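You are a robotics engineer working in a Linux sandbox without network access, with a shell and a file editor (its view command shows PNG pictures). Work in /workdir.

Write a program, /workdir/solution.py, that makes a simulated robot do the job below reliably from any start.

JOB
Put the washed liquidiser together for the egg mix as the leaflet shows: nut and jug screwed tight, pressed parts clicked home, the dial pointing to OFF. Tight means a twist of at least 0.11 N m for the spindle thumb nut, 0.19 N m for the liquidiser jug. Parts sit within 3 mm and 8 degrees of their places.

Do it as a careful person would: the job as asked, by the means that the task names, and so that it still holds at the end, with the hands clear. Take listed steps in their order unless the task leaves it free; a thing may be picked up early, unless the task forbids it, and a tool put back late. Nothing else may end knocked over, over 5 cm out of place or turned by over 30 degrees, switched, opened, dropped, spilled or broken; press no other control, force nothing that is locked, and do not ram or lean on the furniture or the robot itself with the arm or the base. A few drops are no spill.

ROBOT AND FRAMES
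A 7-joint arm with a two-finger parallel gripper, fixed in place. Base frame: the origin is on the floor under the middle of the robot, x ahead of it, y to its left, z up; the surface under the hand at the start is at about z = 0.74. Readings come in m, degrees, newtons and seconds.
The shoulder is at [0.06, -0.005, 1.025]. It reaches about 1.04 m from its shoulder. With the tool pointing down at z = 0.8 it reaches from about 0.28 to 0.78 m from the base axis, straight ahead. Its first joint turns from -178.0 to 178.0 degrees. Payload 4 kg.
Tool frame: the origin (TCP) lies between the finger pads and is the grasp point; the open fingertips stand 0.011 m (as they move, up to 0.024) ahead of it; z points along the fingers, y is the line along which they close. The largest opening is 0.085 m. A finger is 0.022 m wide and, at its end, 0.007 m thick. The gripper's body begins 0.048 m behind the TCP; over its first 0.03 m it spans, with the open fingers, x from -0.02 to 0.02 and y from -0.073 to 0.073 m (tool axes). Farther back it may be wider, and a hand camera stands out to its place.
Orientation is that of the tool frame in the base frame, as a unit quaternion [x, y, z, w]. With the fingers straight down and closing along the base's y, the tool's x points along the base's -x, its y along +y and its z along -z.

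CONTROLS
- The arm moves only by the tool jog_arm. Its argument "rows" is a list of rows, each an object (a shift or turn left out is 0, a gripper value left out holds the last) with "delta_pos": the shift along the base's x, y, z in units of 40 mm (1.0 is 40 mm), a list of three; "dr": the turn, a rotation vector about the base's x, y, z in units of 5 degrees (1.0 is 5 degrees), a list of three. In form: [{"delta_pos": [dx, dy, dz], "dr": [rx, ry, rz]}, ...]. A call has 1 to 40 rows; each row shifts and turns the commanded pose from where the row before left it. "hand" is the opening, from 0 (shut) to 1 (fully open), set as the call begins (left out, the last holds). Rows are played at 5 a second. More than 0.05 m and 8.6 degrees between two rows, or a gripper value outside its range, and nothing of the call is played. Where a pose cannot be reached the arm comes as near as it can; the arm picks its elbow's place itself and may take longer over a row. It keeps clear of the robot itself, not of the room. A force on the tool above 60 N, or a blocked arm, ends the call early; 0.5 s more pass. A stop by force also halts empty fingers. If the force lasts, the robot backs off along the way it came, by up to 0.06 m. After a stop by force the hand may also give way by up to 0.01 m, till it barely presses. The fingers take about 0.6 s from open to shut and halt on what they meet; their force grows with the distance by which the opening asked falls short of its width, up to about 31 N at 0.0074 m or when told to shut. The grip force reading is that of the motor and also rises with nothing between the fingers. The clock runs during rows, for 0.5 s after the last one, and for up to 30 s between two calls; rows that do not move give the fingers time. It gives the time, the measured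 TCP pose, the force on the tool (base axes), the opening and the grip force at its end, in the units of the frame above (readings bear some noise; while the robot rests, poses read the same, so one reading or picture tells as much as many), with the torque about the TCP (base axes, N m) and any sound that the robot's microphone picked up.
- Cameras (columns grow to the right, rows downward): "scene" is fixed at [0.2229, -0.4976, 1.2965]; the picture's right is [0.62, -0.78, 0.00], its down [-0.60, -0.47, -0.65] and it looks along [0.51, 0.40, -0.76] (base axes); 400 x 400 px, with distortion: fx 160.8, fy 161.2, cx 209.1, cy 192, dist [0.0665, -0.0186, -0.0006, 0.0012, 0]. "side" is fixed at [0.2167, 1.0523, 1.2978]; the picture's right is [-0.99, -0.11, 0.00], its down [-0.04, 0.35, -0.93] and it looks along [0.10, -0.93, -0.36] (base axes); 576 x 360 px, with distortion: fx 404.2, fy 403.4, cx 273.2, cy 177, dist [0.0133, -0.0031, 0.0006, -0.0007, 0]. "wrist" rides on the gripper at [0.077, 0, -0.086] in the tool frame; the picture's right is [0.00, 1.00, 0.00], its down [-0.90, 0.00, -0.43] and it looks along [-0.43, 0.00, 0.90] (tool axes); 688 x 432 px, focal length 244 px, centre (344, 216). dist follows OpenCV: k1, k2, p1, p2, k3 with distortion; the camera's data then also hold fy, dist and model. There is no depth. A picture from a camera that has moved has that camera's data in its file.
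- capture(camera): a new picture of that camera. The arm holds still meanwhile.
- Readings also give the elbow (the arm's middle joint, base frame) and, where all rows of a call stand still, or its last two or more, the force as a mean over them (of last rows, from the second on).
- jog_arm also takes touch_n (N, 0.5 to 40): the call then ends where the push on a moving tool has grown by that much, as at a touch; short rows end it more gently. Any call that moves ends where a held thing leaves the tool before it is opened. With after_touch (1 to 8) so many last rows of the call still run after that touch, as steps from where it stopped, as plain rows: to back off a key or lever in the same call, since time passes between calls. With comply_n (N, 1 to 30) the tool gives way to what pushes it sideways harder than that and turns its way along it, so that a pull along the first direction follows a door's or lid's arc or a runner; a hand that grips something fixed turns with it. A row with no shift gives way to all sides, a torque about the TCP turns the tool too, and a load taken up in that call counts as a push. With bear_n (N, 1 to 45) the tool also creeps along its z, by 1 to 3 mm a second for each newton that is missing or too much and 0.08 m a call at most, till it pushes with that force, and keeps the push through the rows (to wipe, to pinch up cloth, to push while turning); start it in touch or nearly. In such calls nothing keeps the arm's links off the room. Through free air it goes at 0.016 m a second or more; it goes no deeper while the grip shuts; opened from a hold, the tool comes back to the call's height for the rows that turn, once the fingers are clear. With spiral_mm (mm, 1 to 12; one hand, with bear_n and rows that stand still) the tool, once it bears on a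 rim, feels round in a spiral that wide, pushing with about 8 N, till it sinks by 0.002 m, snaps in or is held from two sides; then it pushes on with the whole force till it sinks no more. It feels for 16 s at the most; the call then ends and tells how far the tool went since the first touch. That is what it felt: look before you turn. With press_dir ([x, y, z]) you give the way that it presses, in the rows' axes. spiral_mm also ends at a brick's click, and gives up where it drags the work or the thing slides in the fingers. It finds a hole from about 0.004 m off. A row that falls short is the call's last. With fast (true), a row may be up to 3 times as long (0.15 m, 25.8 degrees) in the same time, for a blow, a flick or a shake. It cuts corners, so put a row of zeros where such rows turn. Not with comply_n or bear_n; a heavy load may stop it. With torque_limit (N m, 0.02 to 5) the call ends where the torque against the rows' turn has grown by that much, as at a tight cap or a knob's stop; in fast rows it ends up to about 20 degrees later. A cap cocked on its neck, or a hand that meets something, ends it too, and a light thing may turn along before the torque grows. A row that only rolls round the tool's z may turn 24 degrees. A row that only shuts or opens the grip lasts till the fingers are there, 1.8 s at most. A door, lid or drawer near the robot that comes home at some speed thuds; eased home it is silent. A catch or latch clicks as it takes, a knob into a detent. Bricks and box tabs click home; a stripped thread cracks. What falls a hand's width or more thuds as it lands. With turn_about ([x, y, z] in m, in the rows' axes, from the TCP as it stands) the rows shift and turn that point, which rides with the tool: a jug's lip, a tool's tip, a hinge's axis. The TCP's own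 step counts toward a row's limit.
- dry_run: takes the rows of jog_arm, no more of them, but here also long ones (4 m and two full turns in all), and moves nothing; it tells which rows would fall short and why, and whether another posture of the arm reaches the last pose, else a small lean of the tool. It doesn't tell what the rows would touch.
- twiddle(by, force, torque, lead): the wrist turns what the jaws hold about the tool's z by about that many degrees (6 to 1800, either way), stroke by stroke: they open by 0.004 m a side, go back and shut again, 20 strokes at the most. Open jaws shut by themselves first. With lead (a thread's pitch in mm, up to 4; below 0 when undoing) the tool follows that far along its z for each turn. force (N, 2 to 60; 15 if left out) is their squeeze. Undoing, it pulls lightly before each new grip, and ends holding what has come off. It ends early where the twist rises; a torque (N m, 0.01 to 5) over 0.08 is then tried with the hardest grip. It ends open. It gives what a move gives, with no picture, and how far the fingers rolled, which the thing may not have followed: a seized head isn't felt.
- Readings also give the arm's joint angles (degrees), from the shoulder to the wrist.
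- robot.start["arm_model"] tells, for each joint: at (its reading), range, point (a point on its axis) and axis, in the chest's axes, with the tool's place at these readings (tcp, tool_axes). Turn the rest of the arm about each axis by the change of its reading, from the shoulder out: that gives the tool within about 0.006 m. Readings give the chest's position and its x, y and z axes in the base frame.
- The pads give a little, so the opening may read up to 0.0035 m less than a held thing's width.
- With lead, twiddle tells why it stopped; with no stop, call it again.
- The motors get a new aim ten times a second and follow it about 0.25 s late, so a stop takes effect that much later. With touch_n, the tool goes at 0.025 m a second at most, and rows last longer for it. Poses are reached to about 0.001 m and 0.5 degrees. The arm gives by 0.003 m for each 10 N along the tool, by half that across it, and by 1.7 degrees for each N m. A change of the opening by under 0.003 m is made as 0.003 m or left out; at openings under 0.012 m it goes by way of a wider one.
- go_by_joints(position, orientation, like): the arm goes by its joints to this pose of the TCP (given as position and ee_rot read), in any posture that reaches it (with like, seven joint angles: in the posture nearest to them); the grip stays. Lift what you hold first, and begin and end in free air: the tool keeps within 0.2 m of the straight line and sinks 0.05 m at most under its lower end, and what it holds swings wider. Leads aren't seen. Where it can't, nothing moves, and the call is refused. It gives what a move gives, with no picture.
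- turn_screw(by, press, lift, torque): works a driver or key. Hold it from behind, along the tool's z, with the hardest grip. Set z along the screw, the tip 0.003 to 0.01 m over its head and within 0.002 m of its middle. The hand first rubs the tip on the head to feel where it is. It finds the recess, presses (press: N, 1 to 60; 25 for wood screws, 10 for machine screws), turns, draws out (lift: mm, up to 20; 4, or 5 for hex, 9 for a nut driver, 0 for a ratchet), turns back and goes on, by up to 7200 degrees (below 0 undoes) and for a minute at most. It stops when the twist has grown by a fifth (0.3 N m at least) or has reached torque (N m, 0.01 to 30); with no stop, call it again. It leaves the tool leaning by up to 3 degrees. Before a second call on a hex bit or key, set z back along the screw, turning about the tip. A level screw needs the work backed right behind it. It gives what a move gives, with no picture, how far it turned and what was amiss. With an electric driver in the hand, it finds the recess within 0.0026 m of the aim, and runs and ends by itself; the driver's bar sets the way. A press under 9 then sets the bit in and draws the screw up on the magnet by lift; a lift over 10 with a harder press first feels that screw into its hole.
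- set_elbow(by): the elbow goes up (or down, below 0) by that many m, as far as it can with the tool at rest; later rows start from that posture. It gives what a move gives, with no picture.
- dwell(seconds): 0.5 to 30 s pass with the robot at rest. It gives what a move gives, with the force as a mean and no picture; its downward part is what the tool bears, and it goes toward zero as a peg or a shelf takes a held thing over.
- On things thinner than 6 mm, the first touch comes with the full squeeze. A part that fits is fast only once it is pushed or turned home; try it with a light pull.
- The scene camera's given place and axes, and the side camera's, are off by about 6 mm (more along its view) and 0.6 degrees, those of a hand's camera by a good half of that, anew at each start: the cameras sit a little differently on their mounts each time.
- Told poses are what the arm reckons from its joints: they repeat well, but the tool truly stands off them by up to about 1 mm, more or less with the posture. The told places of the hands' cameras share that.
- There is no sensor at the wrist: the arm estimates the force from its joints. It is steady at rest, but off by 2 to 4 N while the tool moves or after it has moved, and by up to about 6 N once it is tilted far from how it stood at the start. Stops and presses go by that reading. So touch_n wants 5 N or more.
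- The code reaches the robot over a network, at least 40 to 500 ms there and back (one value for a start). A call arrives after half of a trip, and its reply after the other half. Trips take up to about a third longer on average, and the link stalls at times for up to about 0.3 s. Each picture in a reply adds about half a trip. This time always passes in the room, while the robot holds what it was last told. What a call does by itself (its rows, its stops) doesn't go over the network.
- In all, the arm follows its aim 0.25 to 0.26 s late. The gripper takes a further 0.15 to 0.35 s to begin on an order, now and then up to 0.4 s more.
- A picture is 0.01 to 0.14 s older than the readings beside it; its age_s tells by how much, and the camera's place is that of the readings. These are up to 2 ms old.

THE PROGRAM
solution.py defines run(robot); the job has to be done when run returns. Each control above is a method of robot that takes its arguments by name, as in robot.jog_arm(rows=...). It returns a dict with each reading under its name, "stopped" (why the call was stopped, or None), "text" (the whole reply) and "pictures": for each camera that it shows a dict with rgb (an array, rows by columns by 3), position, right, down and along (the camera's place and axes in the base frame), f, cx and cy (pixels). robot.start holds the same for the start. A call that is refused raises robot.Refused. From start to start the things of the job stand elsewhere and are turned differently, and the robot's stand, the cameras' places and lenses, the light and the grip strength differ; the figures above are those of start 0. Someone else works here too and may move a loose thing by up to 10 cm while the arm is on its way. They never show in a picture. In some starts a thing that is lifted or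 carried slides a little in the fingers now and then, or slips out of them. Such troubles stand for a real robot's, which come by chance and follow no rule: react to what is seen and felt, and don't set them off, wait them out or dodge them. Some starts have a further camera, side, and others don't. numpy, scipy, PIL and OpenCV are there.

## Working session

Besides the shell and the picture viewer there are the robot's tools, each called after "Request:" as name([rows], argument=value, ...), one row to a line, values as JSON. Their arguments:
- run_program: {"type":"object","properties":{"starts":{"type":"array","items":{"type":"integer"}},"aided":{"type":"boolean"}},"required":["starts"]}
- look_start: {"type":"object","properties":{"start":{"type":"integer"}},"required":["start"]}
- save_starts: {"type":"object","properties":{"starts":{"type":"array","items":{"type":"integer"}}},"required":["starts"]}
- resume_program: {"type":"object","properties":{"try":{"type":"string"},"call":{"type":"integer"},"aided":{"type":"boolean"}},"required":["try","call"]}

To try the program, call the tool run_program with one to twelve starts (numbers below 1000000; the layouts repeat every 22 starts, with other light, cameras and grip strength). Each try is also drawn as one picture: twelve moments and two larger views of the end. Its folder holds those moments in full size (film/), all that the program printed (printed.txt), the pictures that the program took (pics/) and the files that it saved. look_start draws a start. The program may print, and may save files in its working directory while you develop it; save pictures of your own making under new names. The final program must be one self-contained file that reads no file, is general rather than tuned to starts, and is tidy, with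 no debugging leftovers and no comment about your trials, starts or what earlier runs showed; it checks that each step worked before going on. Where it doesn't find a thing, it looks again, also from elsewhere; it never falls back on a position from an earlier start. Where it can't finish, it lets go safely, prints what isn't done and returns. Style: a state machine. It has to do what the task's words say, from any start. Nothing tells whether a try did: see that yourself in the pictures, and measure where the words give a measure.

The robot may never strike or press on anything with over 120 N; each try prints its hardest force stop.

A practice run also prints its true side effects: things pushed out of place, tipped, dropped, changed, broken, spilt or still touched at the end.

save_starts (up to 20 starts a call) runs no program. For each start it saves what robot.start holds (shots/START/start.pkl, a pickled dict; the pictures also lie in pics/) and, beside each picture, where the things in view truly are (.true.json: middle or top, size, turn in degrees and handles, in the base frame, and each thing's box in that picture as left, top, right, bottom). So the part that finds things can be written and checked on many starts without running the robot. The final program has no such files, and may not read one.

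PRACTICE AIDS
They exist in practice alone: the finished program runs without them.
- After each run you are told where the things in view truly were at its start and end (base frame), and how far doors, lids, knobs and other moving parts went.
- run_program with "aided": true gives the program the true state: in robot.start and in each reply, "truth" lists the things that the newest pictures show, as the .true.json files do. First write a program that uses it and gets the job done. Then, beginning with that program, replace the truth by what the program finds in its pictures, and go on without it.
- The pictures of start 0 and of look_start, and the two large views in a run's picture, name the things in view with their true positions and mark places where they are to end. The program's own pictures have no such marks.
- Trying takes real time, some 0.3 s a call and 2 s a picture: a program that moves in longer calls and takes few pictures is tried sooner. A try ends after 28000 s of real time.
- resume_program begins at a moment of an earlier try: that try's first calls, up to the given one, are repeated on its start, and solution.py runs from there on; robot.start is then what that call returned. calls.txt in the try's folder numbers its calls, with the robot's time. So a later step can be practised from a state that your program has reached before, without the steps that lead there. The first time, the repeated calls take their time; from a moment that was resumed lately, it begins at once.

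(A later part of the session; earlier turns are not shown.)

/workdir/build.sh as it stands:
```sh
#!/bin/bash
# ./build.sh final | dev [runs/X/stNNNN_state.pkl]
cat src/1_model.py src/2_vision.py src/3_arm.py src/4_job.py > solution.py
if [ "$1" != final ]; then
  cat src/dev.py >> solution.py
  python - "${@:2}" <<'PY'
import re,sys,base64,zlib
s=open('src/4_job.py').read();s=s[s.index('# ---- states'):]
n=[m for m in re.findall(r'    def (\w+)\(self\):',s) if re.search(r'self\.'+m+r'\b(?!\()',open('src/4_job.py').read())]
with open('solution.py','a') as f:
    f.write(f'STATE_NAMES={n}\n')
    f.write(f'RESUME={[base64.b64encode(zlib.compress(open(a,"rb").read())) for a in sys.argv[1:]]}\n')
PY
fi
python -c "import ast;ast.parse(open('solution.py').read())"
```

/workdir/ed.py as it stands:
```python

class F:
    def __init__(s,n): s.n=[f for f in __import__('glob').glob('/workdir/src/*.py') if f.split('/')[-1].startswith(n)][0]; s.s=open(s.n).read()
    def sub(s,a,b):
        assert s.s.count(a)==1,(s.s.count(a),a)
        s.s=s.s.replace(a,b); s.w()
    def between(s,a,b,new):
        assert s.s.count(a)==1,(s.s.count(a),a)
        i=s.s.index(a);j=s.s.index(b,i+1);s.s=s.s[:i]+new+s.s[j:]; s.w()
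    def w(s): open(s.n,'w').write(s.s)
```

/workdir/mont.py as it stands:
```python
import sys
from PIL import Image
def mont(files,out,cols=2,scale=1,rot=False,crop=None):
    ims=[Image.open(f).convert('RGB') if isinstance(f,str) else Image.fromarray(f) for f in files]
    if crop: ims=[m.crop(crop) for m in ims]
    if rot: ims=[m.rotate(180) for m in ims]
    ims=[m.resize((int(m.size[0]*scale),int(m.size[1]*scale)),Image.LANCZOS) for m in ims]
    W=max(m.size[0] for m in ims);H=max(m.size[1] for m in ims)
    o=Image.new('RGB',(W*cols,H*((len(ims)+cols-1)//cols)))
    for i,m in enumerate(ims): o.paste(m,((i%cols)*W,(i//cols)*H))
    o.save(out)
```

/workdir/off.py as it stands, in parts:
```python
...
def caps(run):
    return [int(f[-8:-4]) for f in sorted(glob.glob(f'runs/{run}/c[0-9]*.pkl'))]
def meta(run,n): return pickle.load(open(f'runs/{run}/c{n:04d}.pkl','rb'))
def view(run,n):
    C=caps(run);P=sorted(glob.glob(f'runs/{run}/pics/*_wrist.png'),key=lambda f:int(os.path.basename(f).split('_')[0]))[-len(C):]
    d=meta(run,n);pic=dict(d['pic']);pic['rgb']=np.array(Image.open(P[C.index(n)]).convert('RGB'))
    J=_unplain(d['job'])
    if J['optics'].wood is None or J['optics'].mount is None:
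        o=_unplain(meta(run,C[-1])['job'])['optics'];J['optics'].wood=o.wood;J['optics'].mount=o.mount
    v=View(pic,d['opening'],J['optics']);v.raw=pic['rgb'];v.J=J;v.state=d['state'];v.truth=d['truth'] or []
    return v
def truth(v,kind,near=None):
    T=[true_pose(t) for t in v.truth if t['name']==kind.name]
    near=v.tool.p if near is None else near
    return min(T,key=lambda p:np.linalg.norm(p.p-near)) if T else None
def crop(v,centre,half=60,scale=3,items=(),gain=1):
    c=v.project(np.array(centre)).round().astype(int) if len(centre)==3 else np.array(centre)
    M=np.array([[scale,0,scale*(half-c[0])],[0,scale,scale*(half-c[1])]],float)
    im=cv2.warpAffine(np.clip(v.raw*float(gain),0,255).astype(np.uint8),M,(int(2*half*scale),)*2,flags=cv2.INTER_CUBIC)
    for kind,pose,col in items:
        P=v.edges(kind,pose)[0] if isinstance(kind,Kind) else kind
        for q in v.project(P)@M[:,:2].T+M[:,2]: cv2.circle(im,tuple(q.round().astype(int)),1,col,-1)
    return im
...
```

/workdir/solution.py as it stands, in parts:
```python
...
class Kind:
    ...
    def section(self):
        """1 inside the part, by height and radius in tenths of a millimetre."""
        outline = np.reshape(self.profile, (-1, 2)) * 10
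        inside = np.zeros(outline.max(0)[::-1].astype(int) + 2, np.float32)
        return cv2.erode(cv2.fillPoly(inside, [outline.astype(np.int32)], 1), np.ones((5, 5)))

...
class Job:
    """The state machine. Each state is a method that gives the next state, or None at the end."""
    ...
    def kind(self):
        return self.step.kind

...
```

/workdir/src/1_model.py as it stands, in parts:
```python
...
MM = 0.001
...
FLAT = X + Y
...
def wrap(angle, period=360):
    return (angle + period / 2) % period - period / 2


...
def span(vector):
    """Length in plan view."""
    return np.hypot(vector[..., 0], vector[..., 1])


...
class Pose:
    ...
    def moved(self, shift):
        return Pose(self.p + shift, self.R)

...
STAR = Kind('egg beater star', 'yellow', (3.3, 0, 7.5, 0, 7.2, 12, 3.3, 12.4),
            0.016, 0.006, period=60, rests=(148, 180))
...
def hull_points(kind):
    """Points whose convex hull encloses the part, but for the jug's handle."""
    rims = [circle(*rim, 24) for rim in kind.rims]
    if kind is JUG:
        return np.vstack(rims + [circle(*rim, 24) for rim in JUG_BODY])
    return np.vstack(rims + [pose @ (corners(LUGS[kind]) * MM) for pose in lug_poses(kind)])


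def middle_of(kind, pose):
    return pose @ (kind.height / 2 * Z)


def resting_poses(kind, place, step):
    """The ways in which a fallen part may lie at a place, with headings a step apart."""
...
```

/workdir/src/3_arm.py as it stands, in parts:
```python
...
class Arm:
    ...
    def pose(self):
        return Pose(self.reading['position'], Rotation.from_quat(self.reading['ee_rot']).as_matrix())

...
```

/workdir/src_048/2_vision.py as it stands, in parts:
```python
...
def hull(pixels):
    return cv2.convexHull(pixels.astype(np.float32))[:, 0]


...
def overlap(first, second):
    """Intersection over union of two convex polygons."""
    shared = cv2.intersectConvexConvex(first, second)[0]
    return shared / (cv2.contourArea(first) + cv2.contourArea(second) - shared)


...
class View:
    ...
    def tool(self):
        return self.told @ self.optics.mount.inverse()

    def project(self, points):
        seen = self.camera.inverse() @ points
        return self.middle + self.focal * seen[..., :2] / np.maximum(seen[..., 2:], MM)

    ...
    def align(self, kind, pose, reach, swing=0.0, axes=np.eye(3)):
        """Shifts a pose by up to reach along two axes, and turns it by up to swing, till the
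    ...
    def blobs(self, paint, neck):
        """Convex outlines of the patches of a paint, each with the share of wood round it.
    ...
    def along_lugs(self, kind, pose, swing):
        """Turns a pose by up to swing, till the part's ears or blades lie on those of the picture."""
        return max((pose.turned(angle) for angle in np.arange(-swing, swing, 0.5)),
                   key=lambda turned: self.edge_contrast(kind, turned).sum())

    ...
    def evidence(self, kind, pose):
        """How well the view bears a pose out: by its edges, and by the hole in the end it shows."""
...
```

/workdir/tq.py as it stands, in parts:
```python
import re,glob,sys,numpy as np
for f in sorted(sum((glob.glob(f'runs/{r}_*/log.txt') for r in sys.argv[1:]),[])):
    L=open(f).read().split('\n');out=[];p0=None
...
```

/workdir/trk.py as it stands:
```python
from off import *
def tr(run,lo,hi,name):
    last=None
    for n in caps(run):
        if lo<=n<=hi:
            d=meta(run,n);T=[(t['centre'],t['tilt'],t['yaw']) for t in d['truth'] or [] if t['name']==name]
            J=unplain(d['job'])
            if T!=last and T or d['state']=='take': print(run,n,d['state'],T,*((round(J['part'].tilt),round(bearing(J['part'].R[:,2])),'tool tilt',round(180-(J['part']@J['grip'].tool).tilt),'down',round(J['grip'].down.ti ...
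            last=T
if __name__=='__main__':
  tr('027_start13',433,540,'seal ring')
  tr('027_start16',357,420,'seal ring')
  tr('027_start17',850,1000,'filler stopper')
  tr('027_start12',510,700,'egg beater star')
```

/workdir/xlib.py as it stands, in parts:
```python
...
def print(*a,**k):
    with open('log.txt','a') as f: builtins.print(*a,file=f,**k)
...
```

```bash
cd /workdir && cat src/2_vision.py
```

```text
# ---------------------------------------------------------------------------- vision

# Hues as (log red/green, log blue/green), counted from the hue of the table's wood.
PAINTS = {'wood': (0, 0), 'grey': (-0.34, 0.56), 'blue': (-0.7, 1.0), 'teal': (-1.1, 0.5),
          'green': (-0.95, -0.08), 'yellow': (-0.25, -0.5), 'red': (0.45, 0.15)}
# How far a first guess at a part's place and turn may be off.
LEEWAY = {STAR: (3 * MM, 30), COLLAR: (3 * MM, 10), JUG: (12 * MM, 6)}


def hue_of(rgb):
    logs = np.log(rgb + 4)
    return logs[..., [0, 2]] - logs[..., [1]]


def hull(pixels):
    return cv2.convexHull(pixels.astype(np.float32))[:, 0]


def centroid(polygon):
    moments = cv2.moments(polygon)
    return np.array([moments['m10'], moments['m01']]) / max(moments['m00'], 1e-6)


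def overlap(first, second):
    """Intersection over union of two convex polygons."""
    shared = cv2.intersectConvexConvex(first, second)[0]
    return shared / (cv2.contourArea(first) + cv2.contourArea(second) - shared)


@dataclass
class Optics:
    """What all views share and the program refines as it goes."""
    mount: Pose                # the camera's told pose on the tool
    error: Pose = Pose(0 * Z)  # its true pose in the told one
    wood: np.ndarray = None    # the table's colour


@dataclass(eq=False)
class Sighting:
    kind: Kind
    pose: Pose
    score: float

    @property
    def middle(self):
        return middle_of(self.kind, self.pose)


def best_first(sightings):
    return sorted(sightings, key=lambda sighting: -sighting.score)


class View:
    """A picture of the wrist camera."""

    def __init__(self, picture, opening, optics):
        self.rgb = cv2.GaussianBlur(np.asarray(picture['rgb'], np.float32), (0, 0), 0.7)
        axes = np.array([picture[name] for name in ('right', 'down', 'along')]).T
        self.told = Pose(picture['position'], Rotation.from_matrix(axes).as_matrix())
        self.focal, self.middle = picture['f'], np.array([picture['cx'], picture['cy']]) - 0.5
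        self.opening, self.optics = opening, optics

    @property
    def camera(self):
        return self.told @ self.optics.error

    @property
    def tool(self):
        return self.told @ self.optics.mount.inverse()

    def project(self, points):
        seen = self.camera.inverse() @ points
        return self.middle + self.focal * seen[..., :2] / np.maximum(seen[..., 2:], MM)

    def on_level(self, pixel, height):
        camera = self.camera
        ray = camera.R @ np.r_[(pixel - self.middle) / self.focal, 1]
        return camera.p + ray * (height - camera.p[2]) / min(ray[2], -0.01)

    def slant(self, point):
        """The angle from the vertical under which a point is seen."""
        sight = self.camera.p - point
        return np.degrees(np.arctan2(span(sight), sight[..., 2]))

    def apart(self, first, second):
        """How far two poses lie apart across the line of sight."""
        sight = first.p - self.camera.p
        return np.linalg.norm(np.cross(second.p - first.p, sight)) / np.linalg.norm(sight)

    def unhidden(self, margin):
        """1 where the gripper, grown by a margin in pixels, is out of the way."""
        mask = np.ones(self.rgb.shape[:2], np.float32)
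        for box in finger_boxes(self.opening):
            cv2.fillConvexPoly(mask, hull(self.project(self.tool @ corners(box))).astype(np.int32), 0)
        return cv2.erode(mask, np.ones((2 * margin + 1,) * 2), borderValue=0)

    @cached_property
    def hue(self):
        return hue_of(self.rgb) - hue_of(self.optics.wood)

    @cached_property
    def paints(self):
        """For each paint, the pixels that come nearest to it."""
        nearest = np.argmin([((self.hue - hue) ** 2).sum(2) for hue in np.float32(list(PAINTS.values()))], 0)
        return {paint: nearest == index for index, paint in enumerate(PAINTS)} | {'clear': self.clear()}

    def clear(self):
        """The pixels where the wood, seen through the jug, turns grey but keeps its share of red."""
        red = np.log(self.rgb[..., 0] + 4)
        wood = (self.greyness < 0.2) * self.unhidden(3)
        nearby = cv2.blur(red * wood, (151, 151)) / np.maximum(cv2.blur(wood, (151, 151)), 1e-3)
        mask = np.uint8((self.greyness > 0.35) & (np.abs(red - nearby) < 0.35))
        return cv2.medianBlur(mask, 7) > 0

    @cached_property
    def gradients(self):
        """Of brightness and of two colour differences, along the columns and along the rows."""
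        mix = np.float32([[0.3, 0.4, 0.3], [0.7, -0.7, 0], [-0.35, -0.35, 0.7]])
        weight = self.unhidden(3)[..., None] / (cv2.GaussianBlur(self.rgb, (0, 0), 5) + 12)
        return [(weight * cv2.Scharr(self.rgb, -1, *order, scale=1 / 32)) @ mix.T for order in ((1, 0), (0, 1))]

    def edges(self, kind, pose):
        """A part's visible edge points in the room, and their normals in the picture."""
        points, directions = edges_of(kind, pose.inverse() @ self.camera.p)
        along = self.project(pose @ (points + 0.1 * MM * directions)) - self.project(pose @ points)
        return pose @ points, along[:, ::-1] * (-1, 1) / (span(along)[:, None] + 1e-9)

    def contrast(self, kind, pixels, normals):
        """How clearly an edge with these normals shows at these pixels."""
        by_column, by_row = (sample(gradient, pixels) for gradient in self.gradients)
        across = by_column * normals[:, :1] + by_row * normals[:, 1:]
        along = by_row * normals[:, :1] - by_column * normals[:, 1:]
        if kind is BASE:  # black inside, cream outside
            across, along = np.maximum(across[..., :1], 0), along[..., :1]
        return np.sqrt(np.linalg.norm(across, axis=-1) + 0.01) - np.sqrt(np.linalg.norm(along, axis=-1) + 0.01)

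    def edge_contrast(self, kind, pose):
        points, normals = self.edges(kind, pose)
        return self.contrast(kind, self.project(points), normals)

    def align(self, kind, pose, reach, swing=0.0, axes=np.eye(3)):
        """Shifts a pose by up to reach along two axes, and turns it by up to swing, till the
        part's edges lie on those of the picture."""
        reach = np.broadcast_to(reach, 2)
        step = np.linalg.norm(pose @ (kind.height * Z) - self.camera.p) / self.focal
        for _ in range(3):
            points, normals = self.edges(kind, pose)
            angle_step = np.degrees(step / span(points - pose.p).max())
            ranges = [np.linspace(-r, r, 2 * int(np.ceil(r / s)) + 1)
                      for r, s in zip((*reach, swing), (step, step, angle_step))]
            shifts = corners(ranges[:2]) @ axes.T[:2]
            scores = np.array([
                self.contrast(kind, self.project((points - pose.p) @ turn(Z, angle).T + pose.p
                                                 + shifts[:, None]), normals).mean(1)
                for angle in ranges[2]])
            best_angle, best_shift = np.unravel_index(scores.argmax(), scores.shape)
            pose = pose.moved(shifts[best_shift]).turned(ranges[2][best_angle])
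            reach, swing, step = np.minimum(reach, step), min(swing, angle_step), step / 3
        return Sighting(kind, pose, scores.max())

    def blobs(self, paint, neck):
        """Convex outlines of the patches of a paint, each with the share of wood round it.
        Patches are parted where they are narrower than a neck, in pixels."""
        seen = self.unhidden(10) > 0
        mask = cv2.morphologyEx(np.uint8(self.paints[paint]), cv2.MORPH_OPEN,
                                cv2.getStructuringElement(cv2.MORPH_ELLIPSE, (neck, neck)))
        labels, _ = ndimage.label(mask & seen, np.ones((3, 3)))
        for index, box in enumerate(ndimage.find_objects(labels), 1):
            window = tuple(slice(max(side.start - 6, 0), side.stop + 6) for side in box)
            patch = labels[window] == index
            if not 14 <= patch.sum() <= 30000:
                continue
            distance = ndimage.distance_transform_edt(~patch)
            grown, around = distance < 2, (distance > 3) & (distance < 6)
            pixels = np.argwhere(patch)[:, ::-1] + (window[1].start, window[0].start)
            outline = hull(np.vstack([hull(pixels) + 0.5 * side for side in circle(1, 0, 4)[:, :2]]))
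            sound = paint == 'clear' or seen[window][grown].all()
            if paint == 'grey':  # the fringe of a blue part looks grey, too
                sound &= (patch.sum() >= 0.55 * cv2.contourArea(outline)
                          and self.paints['blue'][window][grown].sum() <= 0.15 * patch.sum())
            if sound:
                yield outline, self.paints['wood'][window][around].mean()

    def cover(self, kind, outline, pose):
        """Slides a pose on its level till the part covers an outline, and rates the match."""
        points, height = hull_points(kind), middle_of(kind, pose)[2]
        for _ in range(3):
            drawn = hull(self.project(pose @ points))
            pose = pose.moved(self.on_level(centroid(outline), height) - self.on_level(centroid(drawn), height))
        return Sighting(kind, pose, overlap(outline, hull(self.project(pose @ points))))

    def find_painted(self, paint, fallen=(), level=TABLE):
        """The parts of a paint on a level. Those of the kinds that have fallen may lie anyhow."""
        kinds = [kind for kind in PARTS if kind.paint == paint]
        astray = set(kinds) & set(fallen)
        least_wood = 0 if level > TABLE else 0.3 if astray else 0.55
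        necks = (1, 5, 9, 15) if astray else (1,)
        fits, tried = [], []
        for outline, wood in (blob for neck in necks for blob in self.blobs(paint, neck)):
            foot = self.on_level(centroid(outline), level)
            if wood < least_wood or self.slant(foot) > 52 or any(overlap(outline, old) > 0.9 for old in tried):
                continue
            tried.append(outline)
            plan = np.array([self.on_level(pixel, level) for pixel in outline]) - foot
            upright = Pose(foot).turned(bearing(plan[span(plan).argmax()]))
            covers = [self.cover(kind, outline, guess)
                      for kind in kinds if span(plan).max() > kind.radius - 0.015
                      for guess in (resting_poses(kind, foot, 10) if kind in fallen else [upright])]
            for cover in best_first(covers)[:8]:
                if cover.score > (0.65 if paint in ('grey', 'clear') else 0.3):
                    fit = self.align(cover.kind, cover.pose, *LEEWAY.get(cover.kind, (3 * MM, 0)))
                    by_outline = cover.kind in fallen and cover.score > 0.75  # on its side it shows faint edges
                    if fit.score > (0.04 if by_outline else 0.08):
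                        fits.append(fit)
        fits = best_first(fits)
        return [fit for rank, fit in enumerate(fits)
                if all(span(fit.middle - better.middle) > better.kind.radius for better in fits[:rank])]

    def ring_peaks(self, image, height, inner, outer):
        """The places on a level where the image is higher on one ring than on another, best first."""
        cell = 2 * MM
        offsets = np.arange(-0.42, 0.42, cell)
        grid = np.stack(np.meshgrid(offsets, offsets, [height]), -1)[:, :, 0] + self.camera.p * FLAT
        pixels = self.project(grid)
        seen = sample(self.unhidden(10), pixels)
        plan = sample(image.astype(np.float32), pixels) * seen
        reach = np.arange(-34, 35) * cell
        spots = np.stack(np.meshgrid(reach, reach), -1)
        quarters = []
        for quarter in range(4):
            means = []
            for low, high in (inner, outer):
                kernel = (span(spots) >= low) & (span(spots) <= high) & (bearing(spots) // 90 % 4 == quarter)
                share = cv2.filter2D(seen, -1, kernel / kernel.sum())
                means.append(np.where(share > 0.4, cv2.filter2D(plan, -1, kernel / kernel.sum())
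                                      / np.maximum(share, 0.4), np.nan))
            quarters.append(np.nan_to_num(means[0] - means[1]))
        response = np.sort(quarters, 0)[:2].mean(0)
        peaks = (response == ndimage.maximum_filter(response, 31)) & (response > 0.06)
        return grid[peaks][np.argsort(-response[peaks])] * FLAT + TABLE * Z

    @cached_property
    def greyness(self):
        grey = np.float32(PAINTS['grey'])
        return np.clip(self.hue @ grey / (grey @ grey), 0, 1).astype(np.float32)

    def find_jug(self):
        """The jug is clear but for its grey rim and handle."""
        dark_grey = self.greyness - np.log(self.rgb[..., 0] + 4)
        for foot in self.ring_peaks(dark_grey, TABLE + JUG.height, (0.046, 0.049), (0.038, 0.043))[:20]:
            sighting = self.align(JUG, Pose(foot), 4 * MM)
            if sighting.score > 0.1:
                sighting.pose = self.along_handle(sighting.pose)
                yield sighting

    def find_base(self):
        """The base has a black deck and a black panel in a cream body."""
        darkness = -np.log(self.rgb[..., 2] + 4)
        for foot in self.ring_peaks(darkness, TABLE + DECK, (0.03, 0.048), (0.058, 0.064))[:4]:
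            poses = [Pose(foot).turned(yaw) for yaw in range(0, 360, 4)]
            panel = corners((np.linspace(-0.04, 0.04, 7), (-0.085, -0.1, -0.115), (PANEL,)))
            points = self.project(np.array([pose @ panel for pose in poses]))
            black = self.greyness * np.clip(darkness + np.log(self.optics.wood[0]), 0, 1) * self.unhidden(10)
            fit = ndimage.gaussian_filter1d(sample(black.astype(np.float32), points).mean(1), 1.5, mode='wrap')
            sighting = self.align(BASE, poses[fit.argmax()], 10 * MM, 10)
            if sighting.score > 0.2:
                yield sighting

    def along_handle(self, jug):
        """Turns the jug's pose so that its x axis runs along the handle."""
        spoke = line((0.052, 0, 0.115), (0.082, 0, 0.115), 10)[0]
        probes = np.array([jug.turned(angle) @ [spoke, spoke + 0.009 * Y, spoke - 0.009 * Y]
                           for angle in range(360)])
        on, left, right = sample(self.greyness, self.project(probes)).mean(2).T
        return jug.turned(ndimage.gaussian_filter1d(2 * on - left - right, 2, mode='wrap').argmax())

    def along_lugs(self, kind, pose, swing):
        """Turns a pose by up to swing, till the part's ears or blades lie on those of the picture."""
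        return max((pose.turned(angle) for angle in np.arange(-swing, swing, 0.5)),
                   key=lambda turned: self.edge_contrast(kind, turned).sum())

    def along_mark(self, dial):
        """Turns the dial's pose so that its x axis runs along the red mark. None if it shows none."""
        spots = corners([np.arange(-15, 15, 0.25)] * 2 + [[0]]) * MM
        spots = spots[span(spots) < 0.014]
        redness = sample(self.hue, self.project(dial @ (spots + DIAL.height * Z)))[:, 0]
        redness -= np.median(redness)
        if redness.max() < 0.3:
            return None
        weights = np.maximum(redness - redness.max() / 2, 0)
        axis = np.linalg.eigh(np.cov(spots.T, aweights=weights))[1][:, -1]
        return dial.turned(bearing(axis * (weights @ spots @ axis)))

    def find_all(self, fallen=()):
        painted = [found for paint in list(PAINTS)[1:] for found in self.find_painted(paint, fallen)]
        clear = self.find_painted('clear', fallen) if JUG in fallen else []
        standing = list(self.find_jug())
        lying = [found for found in clear if found.pose.tilt > 10
                 and all(span(found.middle - jug.middle) > JUG.height for jug in standing)]
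        return [*painted, *standing, *lying, *self.find_base()]

    def leaning_ring(self, seat):
        """The heading of the ring's high side, if it leans on the collar's rim; else None."""
        leans = [seat.turned(heading) @ RING_LEANING for heading in range(0, 360, 15)]
        best = best_first(self.align(RING, guess, 6 * MM) for guess in [seat, *leans])[0]
        return best.pose.yaw if best.pose.tilt > 10 and best.score > 0.17 else None

    def evidence(self, kind, pose):
        """How well the view bears a pose out: by its edges, and by the hole in the end it shows."""
        total = np.minimum(self.edge_contrast(kind, pose) - 0.07, 0.1).sum()
        eye = pose.inverse() @ self.camera.p
        if abs(eye[2]) > 0.35 * np.linalg.norm(eye):
            height, row = (kind.height, -15) if eye[2] > 0 else (0, 15)
            middle, around = (sample(self.rgb, self.project(pose @ circle(r, height))).max(1).mean() + 4
                              for r in (MM, 4 * MM))
            hole = np.clip(10 * np.log(around / middle) - 2, -2, 2)
            total += -hole if kind.section[row, 5] else hole
        return total


def how_it_lies(views, kind, place):
    """The pose of a fallen part near a place, from two views."""
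    rated = []
    for guess in resting_poses(kind, place, 10):
        first, second = (view.align(kind, guess, 7 * MM).pose for view in views)
        score = views[0].evidence(kind, first) + views[1].evidence(kind, second)
        rated.append(Sighting(kind, first.moved((second.p - first.p) / 2),
                              score - span(second.p - first.p) / (3 * MM)))
    return best_first(rated)[0]


def wood_colour(views):
    """The middle colour of all that is brown in the middle of these views."""
    colours = np.vstack([view.rgb[::4, ::4][view.unhidden(60)[::4, ::4] > 0] for view in views])
    hues = hue_of(colours)
    return np.median(colours[hues[:, 0] - hues[:, 1] > 0.6], axis=0)


def calibrate(views, base, optics):
    """Fits the camera's mounting error and the base's pose to the base's edges in many views.
    Gives that pose and the misfit that is left, in pixels."""
    matches = []
    offsets = np.arange(-3, 3.1, 0.25)[:, None, None]
    for view in views:
        sighting = view.align(BASE, base, 14 * MM, 3)
        if sighting.score > 0.2:
            points, normals = view.edges(BASE, sighting.pose)
            pixels = view.project(points) + offsets * normals
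            contrast = np.maximum(view.contrast(BASE, pixels, normals), 0)
            sharp = (contrast.max(0) > 0.25) & (contrast[[0, -1]].max(0) < 0.7 * contrast.max(0))
            weights = contrast[:, sharp, None] ** 3
            matches.append((view, sighting.pose.inverse() @ points[sharp], normals[sharp],
                            (pixels[:, sharp] * weights).sum(0) / weights.sum(0)))
    if len(matches) < 3:
        return base, np.inf

    def apply(values):
        optics.error = Pose(values[:3] * MM, Rotation.from_rotvec(values[3:6], degrees=True).as_matrix())
        return base.moved((values[6] * X + values[7] * Y) * MM).turned(values[8])

    def misfit(values):
        pose = apply(values)
        return np.concatenate([((view.project(pose @ points) - pixels) * normals).sum(1)
                               for view, points, normals, pixels in matches])

    fit = least_squares(misfit, np.zeros(9), loss='soft_l1', f_scale=0.3)
    return apply(fit.x), np.median(np.abs(fit.fun))
```

```bash
cd /workdir && cat > ts.py <<'E'
from off import *
import json
cases=[]
for rd in sorted(glob.glob('runs/0[2-9]*')):
    run=rd[5:]
    if not os.path.exists(rd+'/log.txt') or 'STATE inspect star' not in open(rd+'/log.txt').read(): continue
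    C=caps(run)
    for m in re.finditer(r'STATE inspect star call (\d+)',open(rd+'/log.txt').read()):
        ns=[n for n in C if n>int(m.group(1))][:2]
        if len(ns)==2 and all(meta(run,n)['state']=='inspect' for n in ns): cases.append((run,ns))
print(len(cases))
for run,ns in cases:
    try: vs=[view(run,n) for n in ns]
    except Exception as e: print(run,ns,'skip',e); continue
    T=[t for t in vs[0].truth if t['name']==STAR.name]
    part=vs[0].J['part'];body=part@hull_points(STAR);place=middle_of(STAR,part)*FLAT+body[:,2].min()*Z
    best={}
    for guess in resting_poses(STAR,place,10):
        a,b=(v.align(STAR,guess,7*MM).pose for v in vs)
        s=vs[0].evidence(STAR,a)+vs[1].evidence(STAR,b)-span(a.p-b.p)/(3*MM)
        mid=a.moved((b.p-a.p)/2)
        iou=[]
        for v in vs:
            O=[o for o,w in v.blobs('yellow',1)]
            iou.append(max([overlap(o,hull(v.project(mid@hull_points(STAR)))) for o in O],default=0))
        k=round(guess.tilt)
        if k not in best or s>best[k][0]: best[k]=(round(float(s),1),round(float(np.mean(iou)),2))
    print(run,ns,'true',T and T[0]['tilt'],best,flush=True)
E
timeout 560 python ts.py
```

```text
48
027_start12 [531, 536] true 180 {0: (3.0, 0.52), 148: (2.3, 0.51), 180: (5.8, 0.65)}
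027_start12 [557, 562] true [] {0: (4.0, 0.44), 148: (-0.9, 0.44), 180: (8.9, 0.57)}
027_start12 [595, 600] true 180 {0: (3.6, 0.44), 148: (1.0, 0.45), 180: (7.4, 0.56)}
027_start12 [633, 638] true 180 {0: (3.1, 0.51), 148: (2.3, 0.52), 180: (9.2, 0.63)}
027_start12 [671, 676] true 180 {0: (3.0, 0.51), 148: (1.3, 0.55), 180: (8.9, 0.64)}
027_start13 [638, 643] true 0 {0: (11.4, 0.77), 148: (2.2, 0.51), 180: (7.3, 0.6)}
027_start16 [557, 562] true 0 {0: (15.1, 0.76), 148: (3.8, 0.47), 180: (9.3, 0.55)}
027_start16 [590, 595] true 0 {0: (14.4, 0.76), 148: (2.9, 0.45), 180: (8.3, 0.54)}
027_start17 [560, 565] true 0 {0: (13.2, 0.75), 148: (1.8, 0.44), 180: (7.1, 0.54)}
032_start50 [380, 385] true 0 {0: (15.3, 0.9), 148: (4.5, 0.61), 180: (10.9, 0.7)}
032_start50 [406, 411] true 0 {0: (14.6, 0.9), 148: (4.2, 0.62), 180: (10.7, 0.71)}
032_start50 [432, 437] true 0 {0: (12.6, 0.91), 148: (3.7, 0.62), 180: (11.4, 0.71)}
032_start50 [458, 463] true 0 {0: (11.3, 0.9), 148: (4.5, 0.62), 180: (13.1, 0.71)}
032_start50 [486, 491] true 0 {0: (13.8, 0.91), 148: (3.4, 0.6), 180: (10.2, 0.7)}
032_start50 [512, 517] true 0 {0: (11.7, 0.91), 148: (3.8, 0.62), 180: (13.6, 0.72)}
032_start50 [540, 545] true 0 {0: (14.6, 0.91), 148: (4.0, 0.62), 180: (12.5, 0.71)}
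032_start50 [594, 599] true 0 {0: (13.8, 0.69), 148: (2.8, 0.47), 180: (8.3, 0.54)}
048_start75 [439, 444] true 180 {0: (2.8, 0.63), 148: (3.5, 0.77), 180: (8.5, 0.84)}
048_start75 [477, 482] true 180 {0: (4.3, 0.71), 148: (2.1, 0.74), 180: (9.8, 0.88)}
048_start75 [510, 515] true 180 {0: (3.6, 0.72), 148: (2.8, 0.76), 180: (9.6, 0.89)}
048_start75 [548, 553] true 180 {0: (3.3, 0.7), 148: (3.1, 0.76), 180: (10.1, 0.89)}
048_start75 [586, 591] true 180 {0: (3.6, 0.71), 148: (3.4, 0.75), 180: (8.6, 0.89)}
048_start75 [624, 629] true 180 {0: (4.2, 0.69), 148: (2.1, 0.7), 180: (10.3, 0.83)}
048_start75 [662, 667] true 180 {0: (5.1, 0.7), 148: (3.1, 0.76), 180: (9.6, 0.88)}
048_start75 [700, 705] true 180 {0: (3.6, 0.72), 148: (3.7, 0.69), 180: (8.5, 0.83)}
048_start75 [738, 743] true 180 {0: (3.4, 0.64), 148: (3.4, 0.66), 180: (9.9, 0.76)}
048_start75 [776, 781] true 180 {0: (3.7, 0.72), 148: (4.1, 0.74), 180: (9.6, 0.88)}
048_start75 [809, 814] true 180 {0: (4.4, 0.72), 148: (4.2, 0.74), 180: (7.2, 0.89)}
048_start75 [842, 847] true 180 {0: (4.1, 0.59), 148: (1.7, 0.62), 180: (10.0, 0.73)}
048_start75 [880, 885] true 180 {0: (4.0, 0.68), 148: (3.7, 0.65), 180: (9.5, 0.78)}
048_start75 [918, 923] true 180 {0: (4.0, 0.64), 148: (2.2, 0.65), 180: (8.9, 0.76)}
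048_start81 [617, 622] true 180 {0: (4.5, 0.67), 148: (1.0, 0.72), 180: (8.5, 0.92)}
048_start81 [655, 660] true 180 {0: (4.1, 0.6), 148: (3.5, 0.62), 180: (10.0, 0.73)}
048_start81 [693, 698] true 180 {0: (3.5, 0.56), 148: (4.1, 0.56), 180: (5.7, 0.67)}
048_start81 [731, 736] true 180 {0: (4.1, 0.62), 148: (2.8, 0.62), 180: (6.9, 0.74)}
048_start81 [769, 774] true 180 {0: (3.2, 0.6), 148: (2.8, 0.63), 180: (8.8, 0.73)}
048_start81 [807, 812] true 180 {0: (4.0, 0.59), 148: (0.9, 0.61), 180: (8.5, 0.72)}
048_start81 [845, 850] true 180 {0: (3.1, 0.62), 148: (1.7, 0.63), 180: (10.5, 0.74)}
048_start81 [883, 888] true 180 {0: (3.3, 0.65), 148: (2.7, 0.69), 180: (7.2, 0.81)}
048_start81 [921, 926] true 180 {0: (3.3, 0.61), 148: (2.8, 0.63), 180: (8.0, 0.73)}
048_start81 [985, 990] true 180 {0: (7.2, 0.77), 148: (3.7, 0.8), 180: (10.4, 0.91)}
048_start81 [1023, 1028] true 180 {0: (4.1, 0.68), 148: (1.5, 0.67), 180: (9.3, 0.82)}
048_start81 [1061, 1066] true 180 {0: (3.4, 0.69), 148: (1.0, 0.66), 180: (9.3, 0.82)}
048_start81 [1099, 1104] true 180 {0: (3.6, 0.65), 148: (3.5, 0.7), 180: (6.8, 0.81)}
048_start81 [1137, 1142] true 180 {0: (3.0, 0.6), 148: (2.4, 0.61), 180: (8.9, 0.72)}
049_start75 [475, 480] true 0 {0: (11.1, 0.76), 148: (2.5, 0.52), 180: (5.9, 0.62)}
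050_start75 [477, 482] true 0 {0: (7.7, 0.88), 148: (1.5, 0.54), 180: (7.7, 0.64)}
050_start75 [505, 510] true 0 {0: (8.8, 0.87), 148: (1.8, 0.54), 180: (7.1, 0.64)}
```

```bash
cd /workdir && python - <<'E'
from ed import F
F('2').sub("""            total += -hole if kind.section[row, 5] else hole
""","""            total += -hole if kind.section[row, 5] else hole
        if kind is STAR:  # its edges are much the same either way up, but its outline isn't
            drawn = hull(self.project(pose @ hull_points(kind)))
            total += 15 * sum(max(overlap(outline, drawn) - 0.5, 0) for outline, _ in self.blobs(kind.paint, 1))
""")
E
timeout 500 python ts.py | awk 'NR==1 || /true 0/ || NR%6==0'
./build.sh dev runs/048_start75/st0444_approach.pkl runs/048_start81/st0622_approach.pkl && cat >> solution.py <<'E'
_choose = Job.choose
Job.choose = lambda s: None if s.kind is STAR else _choose(s)
E
```

```text
48
027_start12 [671, 676] true 180 {0: (5.2, 0.51), 148: (5.2, 0.55), 180: (15.6, 0.64)}
027_start13 [638, 643] true 0 {0: (19.7, 0.77), 148: (3.7, 0.51), 180: (10.1, 0.6)}
027_start16 [557, 562] true 0 {0: (23.0, 0.76), 148: (5.6, 0.48), 180: (12.2, 0.55)}
027_start16 [590, 595] true 0 {0: (22.1, 0.76), 148: (5.0, 0.45), 180: (10.9, 0.54)}
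027_start17 [560, 565] true 0 {0: (20.6, 0.75), 148: (3.5, 0.44), 180: (9.5, 0.54)}
032_start50 [380, 385] true 0 {0: (27.5, 0.9), 148: (9.6, 0.61), 180: (17.0, 0.7)}
032_start50 [406, 411] true 0 {0: (26.7, 0.9), 148: (9.4, 0.63), 180: (17.3, 0.71)}
032_start50 [432, 437] true 0 {0: (25.0, 0.91), 148: (8.8, 0.62), 180: (17.9, 0.71)}
032_start50 [458, 463] true 0 {0: (23.3, 0.9), 148: (9.7, 0.62), 180: (19.9, 0.71)}
032_start50 [486, 491] true 0 {0: (26.0, 0.91), 148: (8.3, 0.62), 180: (16.4, 0.7)}
032_start50 [512, 517] true 0 {0: (24.1, 0.91), 148: (9.4, 0.64), 180: (20.4, 0.72)}
032_start50 [540, 545] true 0 {0: (27.1, 0.91), 148: (9.3, 0.62), 180: (18.9, 0.71)}
032_start50 [594, 599] true 0 {0: (20.6, 0.69), 148: (4.9, 0.47), 180: (11.1, 0.54)}
048_start75 [624, 629] true 180 {0: (9.6, 0.69), 148: (8.3, 0.7), 180: (20.0, 0.83)}
048_start75 [842, 847] true 180 {0: (6.8, 0.59), 148: (5.7, 0.62), 180: (16.7, 0.73)}
048_start81 [731, 736] true 180 {0: (7.5, 0.62), 148: (6.6, 0.62), 180: (14.2, 0.74)}
048_start81 [985, 990] true 180 {0: (15.5, 0.77), 148: (13.0, 0.8), 180: (22.5, 0.91)}
049_start75 [475, 480] true 0 {0: (18.9, 0.76), 148: (4.3, 0.52), 180: (9.1, 0.62)}
050_start75 [477, 482] true 0 {0: (19.0, 0.88), 148: (3.6, 0.56), 180: (12.0, 0.64)}
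050_start75 [505, 510] true 0 {0: (19.9, 0.87), 148: (3.9, 0.55), 180: (11.2, 0.64)}
```

Request:
resume_program(try="048_start81", call=622, aided=true)

```text
start 81: the program ran to its end; ended at 1628 s after 85 calls; force stops 0; side effects: none; picture: runs/051_start81/film.png
truly, at the start (base frame, m): liquidiser base middle [0.43, -0.512, 0.798], turned -127.0 degrees; jug collar middle [0.647, -0.427, 0.765], turned 55.0 degrees; seal ring middle [0.726, -0.283, 0.744], turned 88.0 degrees; frothing disc middle [0.48, -0.201, 0.746], turned 144.0 degrees; egg beater star middle [0.396, -0.3, 0.746], turned -49.0 degrees; drive gear middle [0.564, -0.239, 0.746], turned -30.0 degrees; rubber buffer middle [0.522, -0.28, 0.746], turned -150.0 degrees; rubber buffer middle [0.708, -0.182, 0.746], turned -54.0 degrees; spindle thumb nut middle [0.533, -0.455, 0.748], turned 160.0 degrees; liquidiser jug middle [0.33, -0.834, 0.806], turned -164.0 degrees; jug lid middle [0.189, -0.714, 0.754], turned 150.0 degrees; filler stopper middle [0.301, -0.367, 0.752], turned -19.0 degrees; speed dial middle [0.338, -0.583, 0.749], turned -65.0 degrees; pulse button middle [0.484, -0.413, 0.747], turned -38.0 degrees
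truly, at the end (base frame, m): liquidiser base middle [0.43, -0.512, 0.798], turned -127.0 degrees; jug collar middle [0.455, -0.532, 0.863], turned -127.0 degrees; seal ring middle [0.456, -0.532, 0.847], turned 36.0 degrees; frothing disc middle [0.456, -0.532, 0.857], turned -137.0 degrees; egg beater star middle [0.455, -0.532, 0.87], turned -7.0 degrees; drive gear middle [0.455, -0.53, 0.831], turned -39.0 degrees; rubber buffer middle [0.487, -0.526, 0.832], turned -165.0 degrees; spindle thumb nut middle [0.533, -0.455, 0.748], turned 160.0 degrees; liquidiser jug middle [0.33, -0.834, 0.806], turned -164.0 degrees; jug lid middle [0.189, -0.714, 0.754], turned 150.0 degrees; filler stopper middle [0.301, -0.367, 0.752], turned -19.0 degrees; speed dial middle [0.387, -0.456, 0.793], turned -127.0 degrees; pulse button middle [0.357, -0.496, 0.792], turned -159.0 degrees; leaflet middle [0.837, -0.55, 0.873], turned -135.0 degrees
```

```bash
cd /workdir && ./build.sh final; python sm.py 051; grep -E "^     \. (63[0-9]|64[0-2]) |REFUSED" runs/051_start81/log.txt | cut -c1-220; python - <<'E'
import trk
trk.tr('051_start81',420,1200,'egg beater star')
E
```

```text
051_start81  star@622:at<PUT631>ll<INSP650>atuir(-0.3)c<SB681>atuir(1.9)c
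     END 11 None real 265
     . 630 jog {'hand': 0.0} t 1442.7 [0.4725, -0.3758, 0.766] F [-1.5, 2.4, 0.5] w 0.0387 39.8 j [-26, 70, 10, 49, 15, 87, 42]
     . 631 jog {} t 1443.8 [0.4727, -0.3759, 0.7958] F [-1.3, 1.3, -1.0] w 0.0387 39.8 j [-26, 68, 10, 49, 15, 89, 43]
     . 632 jog {} t 1452.2 [0.4263, -0.3332, 0.9458] F [0.9, 0.3, -0.1] w 0.0387 39.6 j [-42, 30, 0, 85, 0, 65, 58]
     . 633 go_ {} t 1463.0 [0.4859, -0.2536, 1.0458] F [1.5, -0.3, -1.4] w 0.0387 39.3 j [56, 66, 87, 126, 52, 10, -126]
     . 634 jog {} t 1464.0 [0.4858, -0.2537, 1.0458] F [1.5, -0.3, -1.4] w 0.0387 40.0 j [56, 66, 87, 126, 52, 10, -126]
     . 635 jog {'touch_n': 12} t 1473.7 [0.4857, -0.2534, 0.8169] F [0.0, 0.7, 0.1] w 0.036 40.4 j [54, 99, 67, 121, 30, 6, -140]
     . 636 jog {'touch_n': 5} t 1476.1 [0.4856, -0.2536, 0.7845] F [0.4, 0.6, 0.1] w 0.036 39.7 j [54, 102, 64, 118, 27, 7, -142]
     . 637 jog {'hand': 0.674} t 1477.7 [0.4855, -0.2537, 0.7846] F [0.4, 0.6, 0.2] w 0.0573 0.0 j [54, 102, 64, 118, 27, 7, -142]
     . 638 jog {} t 1479.2 [0.4736, -0.2105, 0.7925] F [2.7, -0.1, -1.7] w 0.0573 0.1 j [59, 98, 61, 120, 30, 14, -145]
     . 639 jog {} t 1480.6 [0.4736, -0.2106, 0.9402] F [0.8, -0.1, -3.4] w 0.0573 0.0 j [60, 79, 75, 128, 42, 12, -134]
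     . 640 jog {'hand': 1.0} t 1482.2 [0.4734, -0.2108, 0.9401] F [0.4, 0.4, -3.2] w 0.0852 0.1 j [60, 79, 75, 128, 42, 12, -134]
     . 641 jog {} t 1483.8 [0.474, -0.2113, 1.0404] F [0.3, -0.3, -0.8] w 0.0852 0.1 j [63, 64, 84, 127, 48, 18, -124]
     . 642 go_ {} t 1490.8 [0.4486, -0.2478, 0.9397] F [-0.8, 0.4, -0.1] w 0.0852 0.0 j [-32, 26, 1, 93, 0, 60, 1]
051_start81 629 take [([0.461, -0.379, 0.747], 180, 63.0)] 180 0 tool tilt 35 down 65 0.039
051_start81 645 locate [([0.487, -0.252, 0.746], 0, 45.0)]
051_start81 667 take [([0.487, -0.252, 0.746], 0, 45.0)] 0 0 tool tilt 0 down 0 0.016
051_start81 674 line_up [([0.456, -0.532, 0.902], 0, -26.0)]
051_start81 681 check [([0.455, -0.532, 0.87], 0, -26.0)]
051_start81 693 take [([0.455, -0.532, 0.87], 0, -26.0)] 0 0 tool tilt 0 down 0 0.016
051_start81 700 line_up [([0.455, -0.532, 0.9], 1, -7.0)]
051_start81 707 check [([0.455, -0.532, 0.87], 0, -7.0)]
```

```bash
cd /workdir && awk '/STATE line_up/,0' runs/051_start81/log.txt | grep -v "^     \. " | cut -c1-200; for k in button dial buffer gear collar ring disc star nut jug lid stopper; do echo -n "$k: "; cat runs/04[04689]*/log.txt | grep -v "^     \. " | grep -A2 "STATE check $k" | grep "fit .* $k" | awk '{print $4}' | sort -n | head -8 | tr '\n' ' '; echo; done
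```

```text
STATE line_up star call 669 real 172 cpu 39
   fit 674 base 0.25 shift [ 0.4 -0.4] err [0.4 0.5 0. ] yaw 0.2 tilt 0
   fit 674 star 0.10 shift [0. 0.] err [ 0.4  0.5 -0.2] yaw 19.5 tilt 0
STATE insert star call 675 real 186 cpu 40
STATE release star call 677 real 194 cpu 40 touch -0.3
STATE check star call 679 real 198 cpu 40
   fit 681 base 0.33 shift [-0.3 -0.1] err [0.1 0.4 0. ] yaw 0.1 tilt 0
   fit 681 star 0.05 shift [-1.2 -0.2] err [-0.7  0.3  0.3] yaw 19.4 tilt 0
STATE search_base star call 681 real 201 cpu 40
   fit 686 base 0.36 shift [0.2 0.2] err [0.5 0.5 0. ] yaw 0.2 tilt 0
   fit 686 star 0.18 shift [-0.2  0.3] err [0.5 0.4 1.3] yaw 0.2 tilt 0
   fit 686 star 0.18 shift [0. 0.] err [0.5 0.4 1.3] yaw 0.2 tilt 0
STATE approach star call 686 real 213 cpu 45
STATE take star call 692 real 233 cpu 48
   fit 693 star 0.16 shift [ 0.7 -0.7] err [ 1.3 -0.6  1.3] yaw 0.2 tilt 0
STATE line_up star call 695 real 240 cpu 48
   fit 700 base 0.21 shift [-0.2  0.1] err [0.5 0.1 0. ] yaw 0.3 tilt 0
   fit 700 star 0.12 shift [0.3 0. ] err [ 1.6 -0.7  2.5] yaw -0.3 tilt 1
STATE insert star call 701 real 252 cpu 49
STATE release star call 703 real 258 cpu 49 touch 1.9
STATE check star call 705 real 262 cpu 49
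   fit 707 base 0.29 shift [ 0.1 -0.2] err [ 0.6 -0.1  0. ] yaw 0.2 tilt 0
   fit 707 star 0.14 shift [-0.4  0.5] err [0.4 0.  0.3] yaw -0.1 tilt 0
STATE choose star call 707 real 265 cpu 49
END 11 None real 265
button: 0.16 0.16 0.18 0.18 0.18 0.18 0.18 0.19 
dial: 0.19 0.20 0.20 0.21 0.21 0.21 0.21 0.22 
buffer: 0.15 0.16 0.16 0.17 0.17 0.17 0.17 0.17 
gear: 0.20 0.20 0.21 0.21 0.21 0.21 0.22 0.22 
collar: 0.15 0.15 0.16 0.17 0.17 0.17 0.18 0.18 
ring: 0.14 0.21 0.21 0.21 0.22 0.23 0.23 0.23 
disc: 0.10 0.10 0.10 0.11 0.11 0.12 0.12 0.13 
star: 0.06 0.08 0.11 0.11 0.12 0.12 0.12 0.12 
nut: 0.19 0.20 0.20 0.20 0.21 0.23 0.23 0.23 
jug: 0.13 0.14 0.14 0.14 0.15 0.15 0.15 0.15 
lid: 0.18 0.18 0.18 0.18 0.19 0.20 0.20 0.20 
stopper: 0.19 0.20 0.21 0.22 0.22 0.22 0.22 0.23 
```

```bash
cd /workdir && grep -E "fit 667|\. 66[5-9] " runs/051_start81/log.txt | cut -c1-200; python - <<'E'
from off import *
run='051_start81'
ims=[]
for n in (667,674,681):
    v=view(run,n);t=truth(v,STAR);J=v.J
    est=v.tool@J['hold'] if J['hold'] else J['part']
    print(n,'true yaw',round(wrap(t.yaw,60)),'est',round(wrap(est.yaw,60)),'lugs',round(wrap(v.along_lugs(STAR,v.align(STAR,est,5*MM).pose,30).yaw,60)))
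    t0=time.time();s=v.align(STAR,est,5*MM,30);print('   swing',round(wrap(s.pose.yaw,60)),s.score,(s.pose.p-t.p)*1000,time.time()-t0)
    ims.append(crop(v,t.p,70,2.8,[(STAR,est,(255,0,0))]))
mont(ims,'v.png',3)
E
```

```text
     . 665 jog {'touch_n': 12} t 1564.2 [0.487, -0.2518, 0.7914] F [0.9, -0.2, 0.1] w 0.0315 0.0 j [-31, 43, -1, 95, 1, 42, -5]
     . 666 jog {'touch_n': 7} t 1566.0 [0.4875, -0.2521, 0.7697] F [0.3, -0.6, -0.2] w 0.0315 0.0 j [-31, 45, -1, 96, 1, 39, -5]
   fit 667 star 0.20 shift [ 0.2 -0.5] err [ 0.2 -0.1  0. ] yaw 0.5 tilt 0
     . 668 jog {'hand': 0.0} t 1568.1 [0.4876, -0.2521, 0.7699] F [0.3, -0.5, 0.1] w 0.0156 39.5 j [-31, 45, -1, 96, 1, 39, -5]
     . 669 jog {} t 1569.3 [0.487, -0.2515, 0.8] F [1.4, 1.0, -2.6] w 0.0156 40.4 j [-31, 42, -1, 95, 1, 43, -5]
667 true yaw -15 est -14 lugs -14
   swing -14 0.19690594426728544 [ 0.156 -0.171  0.   ] 0.4676704406738281
674 true yaw -26 est -6 lugs -28
   swing -5 0.10202631459320995 [ 0.5   -0.365 -0.16 ] 0.3736696243286133
681 true yaw -26 est -7 lugs -28
   swing -26 0.13197799481691122 [ 0.153 -0.332 -0.39 ] 0.20178508758544922
```

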